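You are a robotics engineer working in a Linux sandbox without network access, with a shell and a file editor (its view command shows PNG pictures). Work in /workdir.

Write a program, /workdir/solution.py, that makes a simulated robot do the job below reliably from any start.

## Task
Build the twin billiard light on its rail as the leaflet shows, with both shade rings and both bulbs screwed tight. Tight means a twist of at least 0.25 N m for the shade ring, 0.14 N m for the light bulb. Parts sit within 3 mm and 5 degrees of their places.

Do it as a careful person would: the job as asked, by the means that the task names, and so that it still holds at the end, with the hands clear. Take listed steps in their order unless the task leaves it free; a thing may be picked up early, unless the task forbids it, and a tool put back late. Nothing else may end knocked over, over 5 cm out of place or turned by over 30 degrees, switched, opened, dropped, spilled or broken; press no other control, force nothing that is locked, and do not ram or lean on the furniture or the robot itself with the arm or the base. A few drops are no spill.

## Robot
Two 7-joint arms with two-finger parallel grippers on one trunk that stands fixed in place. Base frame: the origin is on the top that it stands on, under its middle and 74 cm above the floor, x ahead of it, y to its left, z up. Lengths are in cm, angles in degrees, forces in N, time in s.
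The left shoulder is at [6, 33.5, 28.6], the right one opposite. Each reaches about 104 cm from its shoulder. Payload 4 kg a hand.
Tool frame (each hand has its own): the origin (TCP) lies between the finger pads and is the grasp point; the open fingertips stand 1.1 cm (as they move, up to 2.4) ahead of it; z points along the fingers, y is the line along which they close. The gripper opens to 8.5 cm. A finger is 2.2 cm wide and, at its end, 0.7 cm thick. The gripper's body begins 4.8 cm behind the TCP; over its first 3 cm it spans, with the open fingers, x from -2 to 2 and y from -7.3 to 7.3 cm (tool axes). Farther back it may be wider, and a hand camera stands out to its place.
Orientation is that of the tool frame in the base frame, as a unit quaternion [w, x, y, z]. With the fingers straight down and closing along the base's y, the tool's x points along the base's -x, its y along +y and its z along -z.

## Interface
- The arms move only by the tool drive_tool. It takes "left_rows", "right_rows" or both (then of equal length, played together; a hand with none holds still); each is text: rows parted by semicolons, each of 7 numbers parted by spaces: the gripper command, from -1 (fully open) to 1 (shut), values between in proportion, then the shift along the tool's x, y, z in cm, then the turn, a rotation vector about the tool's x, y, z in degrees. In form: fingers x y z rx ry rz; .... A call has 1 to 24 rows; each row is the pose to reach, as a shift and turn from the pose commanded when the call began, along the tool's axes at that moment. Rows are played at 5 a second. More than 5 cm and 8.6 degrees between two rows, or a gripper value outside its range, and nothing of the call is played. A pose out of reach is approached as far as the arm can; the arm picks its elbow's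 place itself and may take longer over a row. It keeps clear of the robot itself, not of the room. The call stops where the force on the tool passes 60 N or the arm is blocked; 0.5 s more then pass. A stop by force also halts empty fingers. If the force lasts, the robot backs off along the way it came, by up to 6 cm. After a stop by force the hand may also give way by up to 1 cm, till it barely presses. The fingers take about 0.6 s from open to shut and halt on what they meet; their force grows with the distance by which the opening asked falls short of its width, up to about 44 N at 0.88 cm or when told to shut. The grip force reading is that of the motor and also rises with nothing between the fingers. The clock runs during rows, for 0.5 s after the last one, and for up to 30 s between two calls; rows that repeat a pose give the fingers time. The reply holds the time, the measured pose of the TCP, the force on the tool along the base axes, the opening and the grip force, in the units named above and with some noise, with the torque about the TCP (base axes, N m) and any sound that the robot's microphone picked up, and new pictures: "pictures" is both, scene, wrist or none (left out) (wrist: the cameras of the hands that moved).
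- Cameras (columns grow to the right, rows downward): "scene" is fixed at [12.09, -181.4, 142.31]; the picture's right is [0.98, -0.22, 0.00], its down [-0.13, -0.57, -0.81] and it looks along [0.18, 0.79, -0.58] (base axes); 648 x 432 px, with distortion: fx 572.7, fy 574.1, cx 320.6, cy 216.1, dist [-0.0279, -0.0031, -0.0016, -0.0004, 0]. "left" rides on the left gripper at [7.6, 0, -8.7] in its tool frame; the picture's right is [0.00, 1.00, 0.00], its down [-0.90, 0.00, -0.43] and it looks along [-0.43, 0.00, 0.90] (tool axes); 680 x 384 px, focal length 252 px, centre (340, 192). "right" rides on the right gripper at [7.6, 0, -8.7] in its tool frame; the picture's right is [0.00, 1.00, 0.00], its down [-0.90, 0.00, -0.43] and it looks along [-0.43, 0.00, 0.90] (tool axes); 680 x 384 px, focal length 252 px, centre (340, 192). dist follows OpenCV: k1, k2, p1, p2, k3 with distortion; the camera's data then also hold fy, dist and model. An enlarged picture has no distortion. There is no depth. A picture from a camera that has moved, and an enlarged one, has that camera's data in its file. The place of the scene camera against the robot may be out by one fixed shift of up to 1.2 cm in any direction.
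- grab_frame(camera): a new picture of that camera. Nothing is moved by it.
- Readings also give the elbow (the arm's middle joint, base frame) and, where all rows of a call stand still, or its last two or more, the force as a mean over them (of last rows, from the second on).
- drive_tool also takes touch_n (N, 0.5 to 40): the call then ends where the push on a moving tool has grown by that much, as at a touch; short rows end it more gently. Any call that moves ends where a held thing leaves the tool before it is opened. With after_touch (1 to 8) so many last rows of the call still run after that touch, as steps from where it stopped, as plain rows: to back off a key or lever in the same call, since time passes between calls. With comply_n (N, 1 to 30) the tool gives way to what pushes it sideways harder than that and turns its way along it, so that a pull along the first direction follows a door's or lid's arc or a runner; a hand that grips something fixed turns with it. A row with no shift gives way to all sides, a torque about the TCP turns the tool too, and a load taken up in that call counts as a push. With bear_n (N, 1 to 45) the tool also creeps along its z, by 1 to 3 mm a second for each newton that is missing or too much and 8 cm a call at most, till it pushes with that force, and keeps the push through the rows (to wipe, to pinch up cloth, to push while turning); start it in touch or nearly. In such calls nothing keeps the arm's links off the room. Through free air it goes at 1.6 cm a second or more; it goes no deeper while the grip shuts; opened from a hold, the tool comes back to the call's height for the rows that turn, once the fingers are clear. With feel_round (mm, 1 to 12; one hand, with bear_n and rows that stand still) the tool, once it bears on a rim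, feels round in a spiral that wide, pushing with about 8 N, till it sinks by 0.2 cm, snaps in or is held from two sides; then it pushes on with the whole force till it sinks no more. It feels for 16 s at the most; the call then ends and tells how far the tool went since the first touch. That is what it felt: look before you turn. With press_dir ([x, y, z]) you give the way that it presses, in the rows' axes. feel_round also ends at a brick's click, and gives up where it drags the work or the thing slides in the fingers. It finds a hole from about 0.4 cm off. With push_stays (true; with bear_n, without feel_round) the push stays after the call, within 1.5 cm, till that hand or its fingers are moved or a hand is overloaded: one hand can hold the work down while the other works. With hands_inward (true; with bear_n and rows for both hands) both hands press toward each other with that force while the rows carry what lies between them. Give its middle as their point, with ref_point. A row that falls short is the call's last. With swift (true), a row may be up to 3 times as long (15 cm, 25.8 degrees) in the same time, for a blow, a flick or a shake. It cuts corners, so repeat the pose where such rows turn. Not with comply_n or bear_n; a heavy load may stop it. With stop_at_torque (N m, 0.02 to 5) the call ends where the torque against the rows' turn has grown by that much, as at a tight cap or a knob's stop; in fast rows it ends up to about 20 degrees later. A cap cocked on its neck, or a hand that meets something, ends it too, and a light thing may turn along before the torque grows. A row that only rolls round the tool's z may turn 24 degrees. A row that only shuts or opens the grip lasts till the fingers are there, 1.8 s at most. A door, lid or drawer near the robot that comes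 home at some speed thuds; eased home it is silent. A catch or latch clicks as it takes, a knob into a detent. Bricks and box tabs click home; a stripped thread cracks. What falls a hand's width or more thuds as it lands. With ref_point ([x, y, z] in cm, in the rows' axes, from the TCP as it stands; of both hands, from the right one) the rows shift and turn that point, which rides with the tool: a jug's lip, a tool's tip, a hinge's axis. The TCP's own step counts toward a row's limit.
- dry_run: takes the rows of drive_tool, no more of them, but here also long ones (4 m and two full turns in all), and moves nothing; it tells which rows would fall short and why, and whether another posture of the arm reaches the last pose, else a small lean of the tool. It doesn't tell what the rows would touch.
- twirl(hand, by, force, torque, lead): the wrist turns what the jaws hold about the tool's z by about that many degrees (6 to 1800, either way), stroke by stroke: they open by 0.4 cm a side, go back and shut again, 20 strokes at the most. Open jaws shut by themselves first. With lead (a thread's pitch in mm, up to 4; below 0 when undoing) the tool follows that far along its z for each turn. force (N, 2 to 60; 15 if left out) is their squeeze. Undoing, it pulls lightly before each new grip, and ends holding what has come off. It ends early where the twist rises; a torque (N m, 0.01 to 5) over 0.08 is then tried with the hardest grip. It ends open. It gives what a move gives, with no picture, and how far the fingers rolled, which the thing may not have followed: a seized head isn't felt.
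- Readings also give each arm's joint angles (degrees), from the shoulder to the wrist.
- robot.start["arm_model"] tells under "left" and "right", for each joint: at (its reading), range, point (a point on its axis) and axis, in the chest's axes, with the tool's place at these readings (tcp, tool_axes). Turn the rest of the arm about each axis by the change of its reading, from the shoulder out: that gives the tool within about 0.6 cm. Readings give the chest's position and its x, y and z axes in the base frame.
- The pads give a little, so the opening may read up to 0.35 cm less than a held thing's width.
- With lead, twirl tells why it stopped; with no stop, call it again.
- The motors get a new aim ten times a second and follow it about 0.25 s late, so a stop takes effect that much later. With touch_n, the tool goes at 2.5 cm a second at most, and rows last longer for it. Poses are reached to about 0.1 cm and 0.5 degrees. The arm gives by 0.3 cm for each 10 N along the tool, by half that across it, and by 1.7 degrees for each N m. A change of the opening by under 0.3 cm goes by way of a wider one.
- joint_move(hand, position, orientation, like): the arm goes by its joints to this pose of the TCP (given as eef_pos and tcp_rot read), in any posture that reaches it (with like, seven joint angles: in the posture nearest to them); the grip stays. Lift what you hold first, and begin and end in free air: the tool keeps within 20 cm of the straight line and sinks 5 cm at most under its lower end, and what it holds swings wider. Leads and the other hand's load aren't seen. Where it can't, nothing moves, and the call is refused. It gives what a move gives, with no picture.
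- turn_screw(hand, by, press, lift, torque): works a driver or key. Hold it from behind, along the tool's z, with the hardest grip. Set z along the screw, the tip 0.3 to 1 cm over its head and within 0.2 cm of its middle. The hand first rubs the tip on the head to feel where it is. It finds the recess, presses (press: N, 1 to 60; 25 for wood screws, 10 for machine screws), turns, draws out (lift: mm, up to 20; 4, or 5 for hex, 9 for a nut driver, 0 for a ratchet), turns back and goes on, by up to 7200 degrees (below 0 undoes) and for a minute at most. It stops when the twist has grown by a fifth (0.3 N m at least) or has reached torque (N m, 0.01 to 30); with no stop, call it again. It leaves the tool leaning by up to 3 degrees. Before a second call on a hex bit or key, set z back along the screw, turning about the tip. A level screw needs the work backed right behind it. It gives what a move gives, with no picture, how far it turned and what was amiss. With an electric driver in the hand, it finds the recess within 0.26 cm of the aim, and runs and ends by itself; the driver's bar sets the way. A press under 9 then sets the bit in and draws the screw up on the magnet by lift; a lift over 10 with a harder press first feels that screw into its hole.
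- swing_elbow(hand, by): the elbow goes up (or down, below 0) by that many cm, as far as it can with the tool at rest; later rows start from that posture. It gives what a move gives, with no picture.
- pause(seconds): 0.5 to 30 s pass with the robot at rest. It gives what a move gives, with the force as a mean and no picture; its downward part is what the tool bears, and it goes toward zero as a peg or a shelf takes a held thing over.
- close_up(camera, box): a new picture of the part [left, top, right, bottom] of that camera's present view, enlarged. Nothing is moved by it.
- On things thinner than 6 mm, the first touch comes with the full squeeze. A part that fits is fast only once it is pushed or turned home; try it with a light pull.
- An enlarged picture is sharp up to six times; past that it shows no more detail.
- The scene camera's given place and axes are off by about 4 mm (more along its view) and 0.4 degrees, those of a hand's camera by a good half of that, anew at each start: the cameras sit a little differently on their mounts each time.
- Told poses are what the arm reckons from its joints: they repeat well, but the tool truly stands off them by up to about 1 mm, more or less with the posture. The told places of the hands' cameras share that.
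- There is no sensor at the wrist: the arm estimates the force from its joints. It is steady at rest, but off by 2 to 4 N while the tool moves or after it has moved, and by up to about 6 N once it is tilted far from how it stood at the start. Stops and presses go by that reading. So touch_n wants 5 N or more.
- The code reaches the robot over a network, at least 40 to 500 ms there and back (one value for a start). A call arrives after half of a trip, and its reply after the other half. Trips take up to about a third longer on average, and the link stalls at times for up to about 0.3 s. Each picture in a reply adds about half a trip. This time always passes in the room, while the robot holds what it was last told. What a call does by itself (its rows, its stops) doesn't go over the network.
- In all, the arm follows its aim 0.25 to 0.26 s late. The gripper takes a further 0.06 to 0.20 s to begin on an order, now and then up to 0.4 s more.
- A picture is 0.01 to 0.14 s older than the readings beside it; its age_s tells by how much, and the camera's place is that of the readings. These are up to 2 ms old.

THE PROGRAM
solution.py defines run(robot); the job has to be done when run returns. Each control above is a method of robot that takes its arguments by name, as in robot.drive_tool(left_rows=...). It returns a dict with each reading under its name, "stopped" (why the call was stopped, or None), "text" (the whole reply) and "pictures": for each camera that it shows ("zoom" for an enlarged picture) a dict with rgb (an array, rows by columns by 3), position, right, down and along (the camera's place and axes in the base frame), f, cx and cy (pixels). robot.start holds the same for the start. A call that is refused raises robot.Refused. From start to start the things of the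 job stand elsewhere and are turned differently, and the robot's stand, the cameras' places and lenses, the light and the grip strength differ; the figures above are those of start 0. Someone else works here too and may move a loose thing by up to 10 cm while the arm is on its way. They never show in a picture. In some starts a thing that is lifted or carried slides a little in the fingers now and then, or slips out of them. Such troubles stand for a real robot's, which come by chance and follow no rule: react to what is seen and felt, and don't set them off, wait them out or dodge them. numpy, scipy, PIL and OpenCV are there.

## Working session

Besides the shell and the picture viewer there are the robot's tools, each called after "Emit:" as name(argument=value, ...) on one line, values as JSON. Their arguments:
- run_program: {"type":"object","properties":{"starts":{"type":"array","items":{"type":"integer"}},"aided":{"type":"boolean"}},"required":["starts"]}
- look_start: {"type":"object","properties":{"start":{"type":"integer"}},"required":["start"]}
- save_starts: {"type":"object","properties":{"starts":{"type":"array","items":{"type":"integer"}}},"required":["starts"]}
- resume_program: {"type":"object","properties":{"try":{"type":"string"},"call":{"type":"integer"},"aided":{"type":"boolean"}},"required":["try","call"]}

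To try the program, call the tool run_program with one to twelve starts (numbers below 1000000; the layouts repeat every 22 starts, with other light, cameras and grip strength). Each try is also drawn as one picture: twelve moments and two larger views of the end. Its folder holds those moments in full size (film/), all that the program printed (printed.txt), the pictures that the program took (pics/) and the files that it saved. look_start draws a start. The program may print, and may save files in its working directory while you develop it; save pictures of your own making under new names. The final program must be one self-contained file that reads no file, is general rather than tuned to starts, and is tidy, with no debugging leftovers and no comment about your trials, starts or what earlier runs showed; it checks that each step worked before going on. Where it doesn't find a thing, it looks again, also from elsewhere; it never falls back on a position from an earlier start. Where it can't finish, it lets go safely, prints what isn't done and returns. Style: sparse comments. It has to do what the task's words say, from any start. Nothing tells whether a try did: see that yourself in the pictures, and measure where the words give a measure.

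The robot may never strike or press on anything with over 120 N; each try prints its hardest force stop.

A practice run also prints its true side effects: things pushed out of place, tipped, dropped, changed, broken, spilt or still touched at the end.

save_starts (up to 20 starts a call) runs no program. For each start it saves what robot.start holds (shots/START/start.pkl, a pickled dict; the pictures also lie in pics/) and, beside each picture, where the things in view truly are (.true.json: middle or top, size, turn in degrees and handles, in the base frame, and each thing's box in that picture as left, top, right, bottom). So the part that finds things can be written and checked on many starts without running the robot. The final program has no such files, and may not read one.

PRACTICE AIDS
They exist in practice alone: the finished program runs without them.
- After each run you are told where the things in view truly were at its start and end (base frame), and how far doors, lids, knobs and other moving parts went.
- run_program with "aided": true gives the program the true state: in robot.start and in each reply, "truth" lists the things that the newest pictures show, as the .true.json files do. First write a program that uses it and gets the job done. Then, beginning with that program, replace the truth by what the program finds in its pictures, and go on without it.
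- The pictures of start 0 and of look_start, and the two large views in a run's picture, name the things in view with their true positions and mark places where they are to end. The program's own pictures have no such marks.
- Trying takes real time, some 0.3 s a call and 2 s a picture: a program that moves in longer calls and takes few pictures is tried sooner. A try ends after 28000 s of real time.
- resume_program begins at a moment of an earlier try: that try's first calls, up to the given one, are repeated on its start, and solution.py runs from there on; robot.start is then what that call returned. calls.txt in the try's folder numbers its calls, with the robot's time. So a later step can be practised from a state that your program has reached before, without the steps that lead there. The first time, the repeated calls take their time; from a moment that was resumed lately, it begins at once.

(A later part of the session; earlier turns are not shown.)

```bash
cd /workdir && ls && wc -l src/*.py
```

```text
build.py
data.py
dev
ev
lay.py
lg
mont.py
pics
runs
shots
solution.py
src
start0
sub.py
  223 src/a_geo.py
  242 src/c_view.py
   33 src/cheat.py
  273 src/d_arm.py
  698 src/e_job.py
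   79 src/spy.py
 1548 total
```

```bash
cd /workdir && cat src/e_job.py
```

```text
# relay: the part can't go on the socket in this grip and is first laid on the board
Grasp = namedtuple("Grasp", "p R entry width relay cost")
Pinch = namedtuple("Pinch", "height depth offset width relay cost")
PINCHES = {
    "collar": [Pinch(3.0, 1.3, 0, 5.8, False, 0), Pinch(1.9, 0.9, 0, 5.8, False, 1)],
    "gasket": [Pinch(0.45, 0.4, side, 1.1, False, 0) for side in (-2.4, 2.4)]
              + [Pinch(0.25, 0.8, side, 1.1, True, 0) for side in (-2.4, 2.4)]
              + [Pinch(0.25, 2.3, 0, 5.8, True, 8), Pinch(0.25, 0.7, 0, 5.8, True, 25)],
    "washer": [Pinch(0.15, 0.6, 0, 5.8, False, 0)] + [Pinch(0.15, 0.7, side, 1.1, True, 0) for side in (-2.35, 2.35)],
    "ring": [Pinch(1.1, 0.85, 0, 5.4, False, 0), Pinch(1.2, 0.5, 0, 5.4, False, 3)]
            + [Pinch(1.1, 0.8, side, 0.9, True, 3) for side in (-2.25, 2.25)],
    "bulb": [Pinch(GLOBE_HEIGHT, 1.7, 0, 4.5, False, 0), Pinch(GLOBE_HEIGHT, 0.8, 0, 4.5, False, 3),
             Pinch(GLOBE_HEIGHT, 0.15, 0, 4.5, True, 2)],
}
FLAT_WASHER_PINCH = Pinch(0.28, 0.25, 0, 5.8, False, 3)
SPINS = [turn(UP, yaw) for yaw in range(0, 360, 15)]


def opening_for(width):
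    return 3.0 if width < 0.5 else width + 1.1


def pinch_pose(pinch, yaw, lean):
    """Pose at which the pads meet an upright part at the origin, their lowest corner `depth` under the contact."""
    R, side = tool_axes(yaw, lean), (1 if lean >= 0 else -1)
    slope = np.tan(np.radians(max(abs(lean), 0.01)))
    behind = min(pinch.depth * slope, 3.0)
    ahead = (min(pinch.depth / slope, 2.2 * np.hypot(1, slope) - behind) - behind) / 2
    corner = (pinch.height - pinch.depth) * UP + pinch.offset * R[:, 1] - side * ahead * heading(yaw)
    return corner - R @ [-1.1 * side, 0, finger_reach(pinch.width)], R


def grasps(part):
    frames = [(part.foot, righting(part.axis).T)]
    if part.kind == "shade":
        for yaw, side in product(range(0, 360, 10), (90, -90)):
            foot, Q = frames[0]
            R = Q @ turn(heading(yaw + 90), 37.5) @ tool_axes(yaw + side)
            yield Grasp(foot + Q @ level(9.0 * heading(yaw), 4.75), R, -4.5 * R[:, 2], 0.27, False, 0.0)
        return
    if tilt(part.axis) > 55 and part.kind in REVERSIBLE:
        frames.append((part.at(part.shape.height), righting(-part.axis).T))
    if tilt(part.axis) > 30 and part.kind == "bulb":
        frames += [(part.middle - GLOBE_HEIGHT * Q[:, 2], Q) for Q in (turn(part.axis * FLAT, a) for a in (0, -18, 18))]
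    leans = list(range(-45, 61, 5)) + [-88, -75, -60, 75, 88] * (tilt(part.axis) > 55)
    stances = [(lean, 0) for lean in leans] + [(0, -0.9), (0, 0.9)]
    pinches = PINCHES[part.kind] + [FLAT_WASHER_PINCH] * (part.kind == "washer" and tilt(part.axis) < 10)
    for pinch, (lean, slide) in product(pinches, stances):
        if pinch is FLAT_WASHER_PINCH and 0 < abs(lean) < 25:
            continue
        p0, R0 = pinch_pose(pinch, bearing(part.axis), lean)
        for (foot, Q), spin in product(frames, SPINS):
            R = Q @ spin @ R0
            slant = tilt(-R[:, 2])
            if slant < 62 and abs(R[:, 1] @ part.axis) < 0.45:
                p = foot + Q @ spin @ p0 + slide * R[:, 0]
                cost = pinch.cost + abs(lean) / (25 * np.clip(pinch.depth, 0.3, 0.8)) + slant / 20 + 2 * abs(slide)
                yield Grasp(p, R, -3 * R[:, 2], pinch.width, pinch.relay, cost)
                if slant > 25 and not pinch.offset:
                    yield Grasp(p, R, 3 * UP - 8 * unit(R[:, 2] * FLAT), pinch.width, pinch.relay, cost + 2)


def likeness(grasp, other):
    near = norm(grasp.p - other.p) < 1.5 and np.sum(grasp.R * other.R) > 2.85
    return (grasp.width == other.width) * (1.0 if near else 0.4)


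def arch(heights):
    """The lowest path without dips that stays over these heights."""
    top = np.array(heights)
    for i, j in combinations(range(len(top)), 2):
        top[i:j + 1] = np.maximum(top[i:j + 1], np.linspace(top[i], top[j], j - i + 1))
    return top


class Hold:
    """A part in a hand."""

    def __init__(self, arm, part, grasp):
        self.arm, self.part, self.grasp = arm, part, grasp
        part.move_to(part, -arm.R[:, 2])
        self.fix()

    def fix(self):
        self.foot, self.axis = (self.part.foot - self.arm.p) @ self.arm.R, self.part.axis @ self.arm.R

    def follow(self):
        self.part.foot, self.part.axis = self.arm.p + self.arm.R @ self.foot, self.arm.R @ self.axis
        return self.part

    def is_firm(self):
        squashed = self.part.kind == "gasket" and self.grasp.width > 3
        least = (0.3 if squashed or self.grasp.width < 2 else 0.85) * self.grasp.width
        return self.arm.gap > max(least, 1.04 * self.arm.opening)


class Job:
    def __init__(self, robot):
        self.robot = robot
        self.arms = [Arm(robot, side) for side in ("right", "left")]
        self.bench = None
        self.hold = None
        self.astray, self.offered, self.tried, self.nudges = set(), set(), [], 0
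        self.todo = [(Thing(kind, np.zeros(3)), None) for kind in ORDER for _ in range(2)]

    # Moving about

    def fitter(self, socket):
        return self.arms[self.bench.sockets.index(socket)]

    def park(self):
        self.travel(*self.arm.rest_pose())

    def use(self, arm):
        if arm is not self.arm:
            self.park()
            self.arm = arm
        return arm

    def travel(self, p, R):
        """Takes the working hand to a pose in an arch that clears everything and stays within reach."""
        arm, routes = self.arm, []
        if self.bench:
            self.duck_out()
        if not self.hold:
            arm.untangle()
        for bow in (0, 0.5, 1):
            way, axes = arm.route(p, R, bow)
            if self.bench:
                way[:, 2] = arch([self.clear_height(at, there, 0.2 + min(i, len(way) - 1 - i, 2))
                                  for i, (at, there) in enumerate(zip(way, axes))])
            poses = list(zip(way, axes))
            routes.append((max([arm.kin.strain(*pose) for pose in poses[2:-2:3]], default=0), poses))
            if routes[-1][0] < 3:
                break
        arm.move(*min(routes, key=lambda route: route[0])[1], (p, R), step=2.8 if self.hold else 4.2)
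        arm.raise_elbow()

    def room(self, places, R):
        """How near the working hand and its load come to anything at each of these places."""
        arm = self.arm
        body, without = hand_points(max(arm.gap, arm.opening)), []
        if self.hold:
            body, without = np.vstack([body, (self.hold.follow().outline() - arm.p) @ arm.R]), [self.hold.part]
        return self.bench.distance(places[:, None] + body @ R.T, without).min(1)

    def clear_height(self, p, R, margin):
        rises = np.arange(0, 26, 0.5)
        return p[2] + np.max(rises[self.room(p + np.outer(rises, UP), R) < margin] + 0.5, initial=0)

    def duck_out(self):
        """Draws the hand sideways from under a shade, to where it is free to rise."""
        arm = self.arm
        enough = min(self.room(arm.p[None], arm.R)[0] - 0.3, 0.7)
        for length, yaw in product(range(0, 15, 2), range(0, 360, 30)):
            out = arm.p + length * heading(yaw)
            way = np.vstack([np.linspace(arm.p, out, length + 1), out + np.outer(range(14), UP)])
            if (length or not yaw) and self.room(way, arm.R).min() > enough:
                return length and arm.touch(out, arm.R, step=1.0)

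    def hover_over(self, socket, top):
        self.travel(level(socket.foot, top + 4.5), tool_axes(self.arm.outward(socket.foot)))

    # Choosing poses

    def crowding(self, p, R, opening, entry, without):
        """Cost of how near things are to the hand at a pose and on its way out."""
        way = [entry * s for s in np.arange(0, 1, 1.3 / norm(entry))] + [entry + z * UP for z in np.arange(0, 12, 1.5)]
        return self.bench.crowding(p + hand_points(opening) @ R.T + np.array(way)[:, None], without).max()

    def placing(self, arm, part, grasp, target, without):
        """Cost and rotation of the best way to bring a part so held upright to a place."""
        best, held = (np.inf, None), part.facing(-grasp.R[:, 2])
        for angle in sorted(range(-180, 180, 15), key=abs):
            T = turn(UP, angle) @ righting(held.axis)
            p, R, cost = target + T @ (grasp.p - held.foot), T @ grasp.R, abs(angle) / 300
            if cost < best[0] and arm.may_face(p, R) and R[2, 0] > -0.7:
                cost += self.crowding(p, R, opening_for(grasp.width), -3 * R[:, 2], [part] + without)
                if cost < min(best[0], 50) and (cost := cost + arm.kin.strain(p, R)) < best[0]:
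                    best = (cost, T)
        return best

    def seating(self, arm, part, grasp, socket):
        stack = [t for t in self.bench.stack(socket) if t.kind != "shade"]
        return self.placing(arm, part, grasp, level(socket.foot, part.shape.seat + 1), stack + [socket])

    def choose(self, part, socket):
        """The arm and grasp that suit both the part as it lies and its socket."""
        options, best = list(grasps(part)), (90.0, None, None)
        bodies = {width: hand_points(opening_for(width)) for width in {g.width for g in options}}
        crowded = self.bench.crowding(np.array([g.p + bodies[g.width] @ g.R.T for g in options]), [part])
        pad = np.array(list(product((-1, 0, 1), (-0.5, 0.5), (0.0, 0.5, 1.0))))
        pads = np.array([g.p + pad * [1.1, g.width, finger_reach(g.width)] @ g.R.T for g in options])
        shades = [t for t in self.bench.parts if t.kind == "shade"]
        crowded += 40 * (self.bench.distance(pads, [part] + shades).min(1) < 0.1)
        costs = np.array([g.cost + 10 * g.relay + 7 * sum(likeness(g, old) for old in self.tried[-4:]) for g in options])
        for i in np.argsort(costs + crowded):
            if costs[i] + crowded[i] >= best[0]:
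                break
            grasp = options[i]
            way_out = self.crowding(grasp.p, grasp.R, opening_for(grasp.width), grasp.entry, [part])
            cost = costs[i] + max(crowded[i], way_out)
            for arm in self.arms:
                total = cost + (0 if arm is self.fitter(socket) else 6)
                if total >= best[0] or not arm.may_face(grasp.p, grasp.R):
                    continue
                total += max(arm.kin.strain(grasp.p + s * (grasp.entry + 7 * UP), grasp.R) for s in (0, 1))
                if total >= best[0]:
                    continue
                onward = 0 if grasp.relay else self.seating(arm, part, grasp, socket)[0]
                if total + min(onward, 15) < best[0]:
                    best = (total + min(onward, 15), arm, grasp._replace(relay=grasp.relay or onward > 15))
        if best[1] is None:
            raise Trouble(f"the {part.kind} lies where no hand can take it")
        LOG("choose", part.kind, best[1].side, round(best[0], 1), best[2].p, "yaw", round(bearing(best[2].R[:, 0])), "z", best[2].R[:, 2], best[2].width, best[2].relay, best[1].kin.solve(best[2].p, best[2].R).round())
        self.tried.append(best[2])
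        return best[1:]

    def vantages(self, thing, count):
        """Poses from which the working hand sees a thing from well different sides."""
        arm, options = self.arm, []
        for yaw, lean in product(range(-90, 91, 30), (-35, -20, 10, 30, 50, 65)):
            R = tool_axes(arm.outward(thing.middle) + yaw, lean)
            p = thing.middle - R @ [2, 0, 20]
            if self.crowding(p, R, 1.0, UP, []) < 1 and arm.kin.strain(p, R) < 1:
                options.append((p, R, p + R @ arm.lens["position"]))
        options = [option for option in options if not self.bench.hides(thing, option[2])] or options
        sights = np.array([unit(thing.middle - eye) for _, _, eye in options]).reshape(-1, 3)
        chosen = []
        while len(chosen) < min(count, len(options)):
            chosen.append(((sights @ sights[chosen].T).max(1, initial=0.6) + 0.3 * sights[:, 2]).argmin())
        return [options[i][:2] for i in chosen]

    # Looking

    def survey(self):
        """Finds the sockets and both of each part, from more places if need be."""
        views, kinds = [], ("socket",) + ORDER
        for stations, enough in zip(SURVEYS, (0.45, 0.4, 0.35)):
            for index, yaw, reach, lean in stations:
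                arm = self.use(self.arms[index])
                self.travel(level(arm.kin.shoulder + reach * heading(yaw), 33), tool_axes(yaw, lean))
                views.append(arm.look())
            results = [detect(kind, *standing_poses(Thing(kind, np.array([55, 0, SHAPES[kind].stock])), 55), views, 6)
                       for kind in kinds]
            LOG("survey", *[f"\nsurvey {k} {[(t.foot[:2].round(1).tolist(), round(s, 2)) for t, s in r[:4]]}" for k, r in zip(kinds, results)])
            pairs = [(s + z, a, b) for (a, s), (b, z) in combinations(results[0], 2)
                     if min(s, z) > 0.35 and abs(apart(a.foot, b.foot) - SOCKET_SPACING) < 2]
            found = list(max(pairs, key=lambda pair: pair[0], default=[0])[1:])
            # Rings and collars look alike, so a place goes to the kind that matches it best.
            for thing, score in sorted(sum(results[1:], []), key=lambda result: -result[1]):
                wanted = [t.kind for t in found].count(thing.kind) < 2
                if wanted and score > enough and all(apart(thing.foot, t.foot) > 4 for t in found):
                    found.append(thing)
            missing = Counter(2 * kinds) - Counter(t.kind for t in found)
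            if not missing:
                found.sort(key=lambda t: (kinds.index(t.kind), t.foot[1]))
                return Bench(found[:2], found[2:])
        raise Lost("not found: " + ", ".join(missing.elements()))

    def calibrate(self, socket):
        arm, sightings = self.use(self.fitter(socket)), []
        for yaw, lean, offset in CALIBRATION_POSES:
            mouth = level(socket.foot, SOCKET_TOP)
            R = tool_axes(arm.outward(mouth) + yaw, lean)
            if arm.kin.strain(mouth - R @ offset, R) + self.crowding(mouth - R @ offset, R, 8.5, UP, []) < 8:
                self.travel(mouth - R @ offset, R)
                view = arm.look(socket.hoops(1.7)[-1])
                found, score = refine(socket, [view], 1.2, 0.8)
                if score > GOOD_MATCH:
                    sightings.append((view, found.at(socket.shape.height)))
        if len(sightings) < 3:
            raise Trouble("a socket doesn't show from near by")
        socket.foot = level(arm.calibrate(sightings), RAIL_TOP)

    def confirm(self, part, shift):
        """Measures a resting part near where it is thought to be; false if it should show there and doesn't."""
        view = self.arm.look(part.outline(shift + 0.8)).block(self.bench.others(part))
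        askew = tilt(part.axis) > 0.01
        found, score = refine(part, [view], shift, 0.3 if askew else 0.1, 3 * askew)
        LOG("confirm", part.kind, found.middle - part.middle, round(score, 2), view.share(part), ERR(found))
< truncated lines 285-396 >
...ght if part.kind in THREADS else SOCKET_TOP
        arm.opening = max(arm.opening, 3.0 if part.kind == "shade" else 6.5)
        self.hover_over(socket, top)
        if part.kind != "bulb":
            self.sight_socket(socket)
        expected = Thing(part.kind, level(socket.foot, height))
        view = arm.look(expected.outline(2.0))
        if part.kind not in THREADS:
            view.hide(socket.circle(2.05, socket.shape.height - 0.1, 24))
        found, score = refine(expected, [view], 0.3, 0.4, 3 if part.kind in ("shade", "ring") else 0)
        expected.foot = level(socket.foot, max(height, SOCKET_TOP - 1))
        askew, askew_score = refine(expected, [view], 1.0, 1.5, 20)
        LOG("inspect", part.kind, found.foot - level(socket.foot, height), round(score, 2), "askew", askew.foot - level(socket.foot, height), round(tilt(askew.axis)), round(askew_score, 2), round(advantage(askew, found, [view]), 3), ERR(found))
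        if advantage(askew, found, [view]) > 0.05:
            found, score = askew, askew_score
        if score < GOOD_MATCH - 0.05:
            raise Trouble(f"the {part.kind} doesn't show on its socket")
        if part.kind == "bulb":
            # The cap is hidden in the socket, so the globe tells the lean.
            axis = unit(found.middle - level(socket.foot, SOCKET_TOP - 1))
            found = Thing("bulb", found.middle - GLOBE_HEIGHT * axis, axis)
        part.move_to(found)

    # Handling

    def reach_for(self, part, socket):
        """Brings open fingers round the part, wherever it is by now."""
        for _ in range(5):
            arm, grasp = self.choose(part, socket)
            self.use(arm)
            planned, R = part.middle, grasp.R
            arm.opening = opening_for(grasp.width)
            above = grasp.p + grasp.entry
            self.travel(level(above, max(above[2] + 2, 13)), R)
            self.glance([t for t, _ in self.todo if t is not part and t.kind == "shade" and apart(t.foot, planned) < 25])
            if not self.confirm(part, 1.0):
                self.glance([part])
            for shift, back in ((0.8, grasp.entry), (0.5, 0 * UP)):
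                if norm(part.middle - planned) > 1.5:
                    break
                p, aimed = grasp.p + part.middle - planned, part.middle
                arm.touch(p + back, R, step=1.0)
                if not self.confirm(part, shift):
                    arm.move((p + grasp.entry, R), step=1.5)
                    raise Trouble(f"the {part.kind} isn't where it was")
            else:
                if norm(arm.p - p) < 0.35 and norm(part.middle - aimed) < 0.3:
                    return grasp._replace(p=p + part.middle - aimed)
                arm.move((p + grasp.entry, R), step=1.5)
        raise Trouble(f"the fingers don't get round the {part.kind}")

    def shut_on(self, part, grasp):
        arm, p, R = self.arm, grasp.p, grasp.R
        tips = p[2] + (hand_points(grasp.width) @ R[2]).min()
        arm.settle(p, R)
        if tilt(part.axis) < 0.01 and 0 < tips - part.foot[2] < 0.1:
            # The fingertips grow longer as they shut and should then just graze the ground.
            longer = (finger_reach(arm.gap) - finger_reach(grasp.width)) * R[2, 2]
            grounded = arm.touch(p - UP, R, step=0.1, force=7)
            arm.move((level(p, arm.p[2] + longer - 0.05) if grounded else p, R), rest=1)
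        arm.fingers(grasp.width - 0.6 if part.kind == "bulb" else 0.0)

    def pick(self, part, socket):
        grasp = self.reach_for(part, socket)
        arm, p, R = self.arm, grasp.p, grasp.R
        self.shut_on(part, grasp)
        if not 0.3 * grasp.width < arm.gap < grasp.width + 0.5:
            arm.fingers(opening_for(grasp.width))
            arm.move((p + grasp.entry, R), step=1.5)
            raise Trouble(f"the fingers missed the {part.kind}")
        self.hold = Hold(arm, part, grasp._replace(p=arm.p))
        if part.kind == "gasket" and grasp.width > 3:
            # Rubber squashes as it comes free, so it has to clear its peg briskly.
            arm.go((arm.p + 3.4 * UP, R), step=3.5)
        else:
            arm.go((arm.p + 3 * UP, R), step=1.0)
        if norm(grasp.entry) > 6:
            arm.move((p + grasp.entry, R), step=1.5)
        if not self.hold.is_firm():
            raise Trouble(f"the {part.kind} has left the fingers")

    def release(self, opening, back):
        self.hold.follow()
        self.hold = None
        self.arm.fingers(opening)
        self.arm.move((self.arm.p + back, self.arm.R), step=1.5)

    def free_spot(self, part):
        middle, along, across = self.bench.rail()
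        spots = np.array([middle + u * along + v * across for u in range(-38, 39) for v in range(-4, 18)])
        room = self.bench.distance(spots + np.array([2.5, 7, 14])[:, None, None] * UP, [part]).min(0)
        cost = 4 * np.maximum(part.shape.radius + 3 - room, 0) + 0.2 * norm((spots - part.middle) * FLAT, axis=1)
        reach = norm((spots - self.arm.kin.shoulder) * FLAT, axis=1)
        return spots[np.argmin(cost + np.maximum(40 - reach, 0) + np.maximum(reach - 65, 0) / 4)]

    def lay_down(self):
        """Sets the held part on a free spot of the board, upright if the grip allows."""
        arm, part, grasp = self.arm, self.hold.follow(), self.hold.grasp
        spot = self.free_spot(part) + BOARD_TOP * UP
        T = self.placing(arm, part, grasp._replace(p=arm.p, R=arm.R), spot + 2.5 * UP, [])[1]
        if T is None or part.kind == "bulb":
            # Crosswise to the arm, a lying part is easiest to take from its end.
            T = turn(UP, arm.outward(spot) - 90 - bearing(part.axis))
        R = T @ arm.R
        body = np.vstack([(part.outline() - arm.p) @ T.T, hand_points(arm.gap) @ R.T])
        p = level(spot - T @ (part.middle - arm.p), BOARD_TOP + 0.1 - body[:, 2].min())
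        self.travel(p + 3.5 * UP, R)
        arm.touch(p, R)
        self.release(opening_for(grasp.width) + 0.4, 4 * UP)
        part.foot = part.foot + (BOARD_TOP - part.outline()[:, 2].min()) * UP
        self.bench.level_off(part)
        if tilt(part.axis) > 1:
            self.astray.add(part)

    def upright_over(self, socket, height):
        """The pose that holds the part upright over the socket, its underside at `height`."""
        R = righting(self.arm.R @ self.hold.axis) @ self.arm.R
        return level(socket.foot, height) - R @ self.hold.foot, R

    def approach(self, socket):
        """Carries the part to where the camera sees the socket past it; a shade hides it anyway."""
        arm, hold = self.arm, self.hold
        part = hold.follow()
        T = self.seating(arm, part, hold.grasp._replace(p=arm.p, R=arm.R), socket)[1]
        if T is None:
            raise Trouble(f"the {part.kind} sits too far askew in the fingers")
        R = T @ arm.R
        if part.kind == "shade":
            return self.travel(level(socket.foot, SOCKET_TOP + 1.6) - R @ hold.foot, R)
        back = (4.5 + 12 * max(R[2, 0] - 0.5, 0)) * unit(R[:, 0] * FLAT)
        for _ in range(3):
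            aimed = socket.foot
            p = level(aimed, SOCKET_TOP + 2.5) - back - R @ hold.foot
            self.travel(level(p, self.clear_height(p, R, 0.5)), R)
            if self.sight_socket(socket) and apart(socket.foot, aimed) < 0.6:
                return self.check_shade(socket)
        raise Trouble("the socket doesn't show")

    def put_on(self, socket):
        arm, part = self.arm, self.hold.part
        depth, enough = INSERTION[part.kind]
        self.sight_held()
        for attempt in range(3):
            self.approach(socket)
            self.travel(*self.upright_over(socket, SOCKET_TOP + 1.6))
            for height in (1.6, 0.5, 0.5, 0.5):
                arm.settle(*self.upright_over(socket, SOCKET_TOP + height))
                if self.sight_held() < 0.12 and height < 1:
                    break
            p, R = self.upright_over(socket, SOCKET_TOP + 0.4)
            arm.settle(p, R)
            bottom = p + (depth - SOCKET_TOP - 0.4) * UP
            arm.touch(bottom, R, step=0.25 if part.kind == "collar" else 0.15)
            if self.hold.follow().foot[2] > enough and attempt:
                arm.play([np.zeros(6)] * 2, bear_n=8, feel_round=4, press_dir=(-UP @ arm.R).round(3).tolist())
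                arm.touch(level(arm.p, bottom[2]), R, step=0.2)
            LOG("put", part.kind, self.hold.follow().foot)
            if self.hold.follow().foot[2] < enough:
                opening = 1.8 if part.kind == "gasket" else opening_for(self.hold.grasp.width)
                return self.release(opening, -4.5 * R[:, 2] if part.kind == "shade" else 3 * UP)
            arm.move((p + 1.2 * UP, R), step=1.0)
        raise Trouble(f"the {part.kind} doesn't go on its socket")

    def press_home(self, part, socket):
        """Pushes a part down the socket with a fingertip on its high side and one on its low side."""
        arm = self.arm
        arm.opening = 4.4
        outward = arm.outward(socket.foot)
        R, reach = tool_axes(outward + (bearing(part.axis) - outward) % 180 - 90), finger_reach(arm.opening)
        thickness = 0.2 if part.kind == "shade" else part.shape.height
        above = level(socket.foot, max(SOCKET_TOP, part.foot[2] + thickness + 1) + reach + 0.3)
        self.travel(above + UP, R)
        arm.settle(above, R)
        arm.touch(level(socket.foot, part.shape.seat + thickness + reach - 0.1), R, step=0.2)
        arm.move((above, R), step=1.5)
        part.move_to(Thing(part.kind, level(socket.foot, part.shape.seat)))

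    def screw(self, part, socket, undo=False):
        """Turns a ring or bulb that stands on its thread; true once it has taken the torque twice."""
        arm, thread, pinch = self.arm, THREADS[part.kind], PINCHES[part.kind][0]
        p, R = pinch_pose(pinch, arm.outward(socket.foot), 0)
        p = p + level(socket.foot, part.foot[2] + 0.15)
        arm.opening = opening_for(pinch.width)
        self.travel(p + 4 * UP, R)
        if arm.touch(p, R, step=1.0) and arm.p[2] > p[2] + 0.3:
            raise Trouble(f"the fingers don't get round the {part.kind}")
        arm.settle(p, R)
        stops = 0
        if undo:
            arm.take(self.robot.twirl(hand=arm.side, by=-720, lead=-thread.lead, torque=2 * thread.torque))
        for _ in range(0 if undo else 4):
            stopped = arm.take(self.robot.twirl(hand=arm.side, by=120 if stops else 1800, lead=thread.lead,
                                                torque=thread.torque))
            stops = stops + 1 if stopped and "twist" in stopped else 0
            if stops == 2 or (stopped and not stops):
                break
        arm.fingers(opening_for(pinch.width) + 0.6)
        arm.move((arm.p + 4.5 * UP, arm.R), step=1.5)
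        return stops == 2

    def let_go(self):
        """Frees the working hand after trouble, setting what it still holds back where it was."""
        arm, hold = self.arm, self.hold
        if hold and hold.is_firm():
            with suppress(Trouble):
                self.travel(hold.grasp.p + 3 * UP, hold.grasp.R)
            arm.touch(level(arm.p, hold.grasp.p[2]), arm.R)
            self.release(opening_for(hold.grasp.width), hold.grasp.entry)
        elif hold:
            part, self.hold = hold.follow(), None
            part.move_to(Thing(part.kind, level(part.middle, BOARD_TOP)))
        arm.touch(arm.p + 3 * UP, arm.R, step=1.0)

    # The job

    def advance(self, part, socket):
        """Takes a part one step nearer to its place; true when it is there."""
        seat, thread = part.shape.seat, THREADS.get(part.kind)
        started = apart(part.foot, socket.foot) < 0.6 and part.foot[2] < SOCKET_TOP + 0.1
        started &= tilt(part.axis) < 6 and part in self.offered if thread else tilt(part.axis) < 50
        fast = not thread
        self.nudges += 1
        if not started or (self.nudges >= 3 and abs(part.foot[2] - seat) > 0.6):
            self.nudges = 0
            if part.kind == "shade":
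                self.use(self.fitter(socket))
                self.hover_over(socket, SOCKET_TOP)
                self.sight_socket(socket)
            self.pick(part, socket)
            if self.hold.grasp.relay:
                self.lay_down()
                return False
            self.put_on(socket)
            self.offered.add(part)
            self.inspect(part, socket, thread.start if thread else seat)
        elif thread:
            self.use(self.fitter(socket))
            fast = self.screw(part, socket)
            self.inspect(part, socket, seat)
            if fast and part.foot[2] > seat + 0.35:
                self.screw(part, socket, undo=True)
                self.inspect(part, socket, thread.start)
        else:
            self.use(self.fitter(socket))
            self.press_home(part, socket)
            self.inspect(part, socket, seat)
        return fast and norm(part.foot - level(socket.foot, seat)) < 0.35 and tilt(part.axis) < 4

    def prepare(self):
        for arm in self.arms:
            arm.go((level(arm.p, max(arm.p[2], 38)), arm.R))
        for arm in self.arms:
            self.arm = arm
            try:
                arm.reposture(*arm.rest_pose())
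            except self.robot.Refused:
                self.park()
        self.bench = self.survey()
        sockets, todo = list(self.bench.sockets), []
        for socket in sockets:
            self.calibrate(socket)
        for kind in ORDER:
            sockets.reverse()
            pair = [t for t in self.bench.parts if t.kind == kind]
            todo += zip(sorted(pair, key=lambda t: t.foot @ (sockets[1].foot - sockets[0].foot)), sockets)
        self.todo = todo

    def build(self):
        self.prepare()
        tries = Counter()
        while self.todo:
            part, socket = self.todo[0]
            tries[part] += 1
            if tries[part] > PATIENCE:
                raise Lost(f"the {part.kind} doesn't come to sit right")
            try:
                if part in self.astray:
                    self.search(part)
                    self.astray.remove(part)
                if self.advance(part, socket):
                    self.todo.pop(0)
                    self.tried.clear()
            except (Trouble, self.robot.Refused) as trouble:
                print(f"Looking again: {trouble}")
                LOG("TROUBLE", trouble)
                self.astray.add(part)
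                with suppress(Trouble):
                    self.let_go()


def run(robot):
    job = Job(robot)
    try:
        job.build()
    except Exception as trouble:
        print(f"Giving up: {trouble}")
    try:
        job.let_go()
        job.park()
    except (Trouble, robot.Refused) as trouble:
        print(f"The hand stays short of its rest: {trouble}")
    left = [part.kind for part, _ in job.todo]
    print("Not fitted: " + ", ".join(left) if left else "The light is built; both rings and both bulbs are tight.")
```

```bash
cd /workdir && sed -n 278,400p src/e_job.py
```

```text
    def confirm(self, part, shift):
        """Measures a resting part near where it is thought to be; false if it should show there and doesn't."""
        view = self.arm.look(part.outline(shift + 0.8)).block(self.bench.others(part))
        askew = tilt(part.axis) > 0.01
        found, score = refine(part, [view], shift, 0.3 if askew else 0.1, 3 * askew)
        LOG("confirm", part.kind, found.middle - part.middle, round(score, 2), view.share(part), ERR(found))
        if score > GOOD_MATCH:
            part.move_to(found)
        return score > GOOD_MATCH or view.share(part) < 0.4

    def glance(self, things):
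        """Follows standing things that have been slid aside."""
        view = self.arm.look() if things else None
        for thing in [t for t in things if match(t, [view], 0.3) < 0.5]:
            for found, score in detect(thing.kind, *standing_poses(thing, 12), [view], 3):
                if score > 0.62 and self.bench.has_room_for(found, thing):
                    LOG("glance", thing.kind, thing.foot, found.foot, round(score, 2), ERR(found))
                    thing.move_to(found)
                    break

    def look_round(self, thing, part, count, points=None):
        """Views of where a part may be, from several sides."""
        arm = self.use(self.fitter(min(self.bench.sockets, key=lambda s: apart(s.foot, thing.middle))))
        arm.opening, views = 0.8, []
        for pose in self.vantages(thing, count):
            with suppress(Trouble):
                self.travel(*pose)
            views.append(arm.look(points).block(self.bench.others(part)))
        return views or [arm.look(points)]

    def look_closer(self, rough, part):
        views = self.look_round(rough, part, 3, rough.outline(4.0 if part.kind == "bulb" else 1.5))
        rivals = detect(part.kind, *self.bench.resting_poses(part, rough.middle, 1.2), views, 2, 0.8, 12)
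        best = (rough, 0.0)
        for guess in [rough] + [t for t, _ in rivals]:
            found, score = refine(guess, views, 0.6, 0.6, 15)
            if part.shape.height < part.shape.radius:
                # Seen edge on, a ring looks like any straight edge.
                telling = [view for view in views if abs(unit(view.eye - found.middle) @ found.axis) > 0.35]
                score = min(score, match(found, telling)) if telling else 0.0
            if score > best[1] and self.bench.has_room_for(found, part):
                best = (found, score)
        LOG("closer", part.kind, best[0].middle, best[0].axis, round(best[1], 2), ERR(best[0]))
        return best

    def follow_sockets(self, views):
        for socket in self.bench.sockets:
            for found, score in detect("socket", *standing_poses(socket, 5), views, 1):
                if score > GOOD_MATCH and apart(found.foot, socket.foot) > 0.4:
                    LOG("socket moved", found.foot - socket.foot, round(score, 2))
                    self.bench.shift_socket(socket, found)

    def search(self, part):
        """Looks for a part in any pose, first where it was last and then all along the board."""
        middle, along, across = self.bench.rail()
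        places = sorted((middle + u * along + v * across for u in (-36, -12, 12, 36) for v in (14, -4)),
                        key=lambda place: apart(place, part.foot))
        best = (None, 0.0)
        for i, place in enumerate([part.middle * FLAT] + 2 * places):
            views = self.look_round(Thing(part.kind, place + 5 * UP), part, 4)
            NOTE("search", self.arm, part, None, count=len(views), place=place)
            self.follow_sockets(views)
            results = detect(part.kind, *self.bench.resting_poses(part, place, 20), views, 10, 0.8, 12)
            LOG("search", part.kind, place, [(t.middle.round(1).tolist(), round(tilt(t.axis)), round(s, 2)) for t, s in results[:3]], ERR(part))
            for rough in [t for t, score in results if score > 0.38 and self.bench.has_room_for(t, part)][:2]:
                if best[1] < SURE_MATCH:
                    best = max(best, self.look_closer(rough, part), key=lambda result: result[1])
            if best[1] >= (SURE_MATCH if i < len(places) else GOOD_MATCH - 0.05):
                part.move_to(best[0])
                return self.bench.level_off(part)
        raise Lost(f"the {part.kind} is nowhere to be seen")

    def sight_socket(self, socket):
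        found, score = refine(socket, [self.arm.look(socket.hoops(2.0)[-1])], 0.7)
        if score < GOOD_MATCH:
            for rough, _ in detect("socket", *standing_poses(socket, 12), [self.arm.look()], 3)[:1]:
                found, score = refine(rough, [self.arm.look(rough.hoops(2.0)[-1])], 0.7)
        LOG("socket", found.foot - socket.foot, round(score, 2))
        if score > GOOD_MATCH:
            self.bench.shift_socket(socket, found)
        return score > GOOD_MATCH

    def check_shade(self, socket):
        """A shade lies loose till its ring is on; one that has come off is fitted anew."""
        loose = [t for t in self.bench.stack(socket) if t.foot[2] > SHAPES["shade"].seat - 0.2 and t.kind != "gasket"]
        if loose and loose[0].kind == "shade" and loose[-1].kind not in THREADS:
            score = match(loose[0], [self.arm.look()], 0.3)
            LOG("shade check", round(score, 2))
            if score < 0.35:
                self.todo[:0] = [(t, socket) for t in loose]
                self.astray.update(loose)
                raise Trouble("a shade has come off")

    def sight_held(self):
        """Measures how the part sits in the fingers; returns how far that is from what was thought."""
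        part = self.hold.follow()
        if not self.hold.is_firm():
            raise Trouble(f"the {part.kind} has left the fingers")
        view, before = self.arm.look(part.outline(1.5)), part.foot
        if view.share(part) > 2 * view.block(self.bench.others(part)).share(part):
            return 0.0
        # The size of pinched rubber doesn't tell its distance.
        lift = float(part.kind != "gasket")
        found, score = refine(part, [view], 0.5, lift / 2, {"shade": 4, "collar": 2, "ring": 2}.get(part.kind, 0))
        slid, slid_score = refine(part, [view], 1.2, lift, 0 if part.kind == "bulb" and tilt(part.axis) < 45 else 20)
        LOG("held", part.kind, found.foot - before, round(score, 2), round(tilt(found.axis), 1), "slid", slid.foot - before, round(slid_score, 2), round(tilt(slid.axis), 1), round(advantage(slid, found, [view]), 3), ERR(found))
        if slid_score > score and advantage(slid, found, [view]) > 0.03:
            found, score = slid, slid_score
        if score < GOOD_MATCH:
            raise Trouble(f"the {part.kind} doesn't show in the fingers")
        part.foot, part.axis = found.foot, found.axis
        self.hold.fix()
        return norm(part.foot - before)

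    def inspect(self, part, socket, height):
        """Measures a part on its socket, where its underside should be at `height`."""
        arm = self.arm
        top = height + part.shape.height if part.kind in THREADS else SOCKET_TOP
        arm.opening = max(arm.opening, 3.0 if part.kind == "shade" else 6.5)
        self.hover_over(socket, top)
        if part.kind != "bulb":
            self.sight_socket(socket)
```

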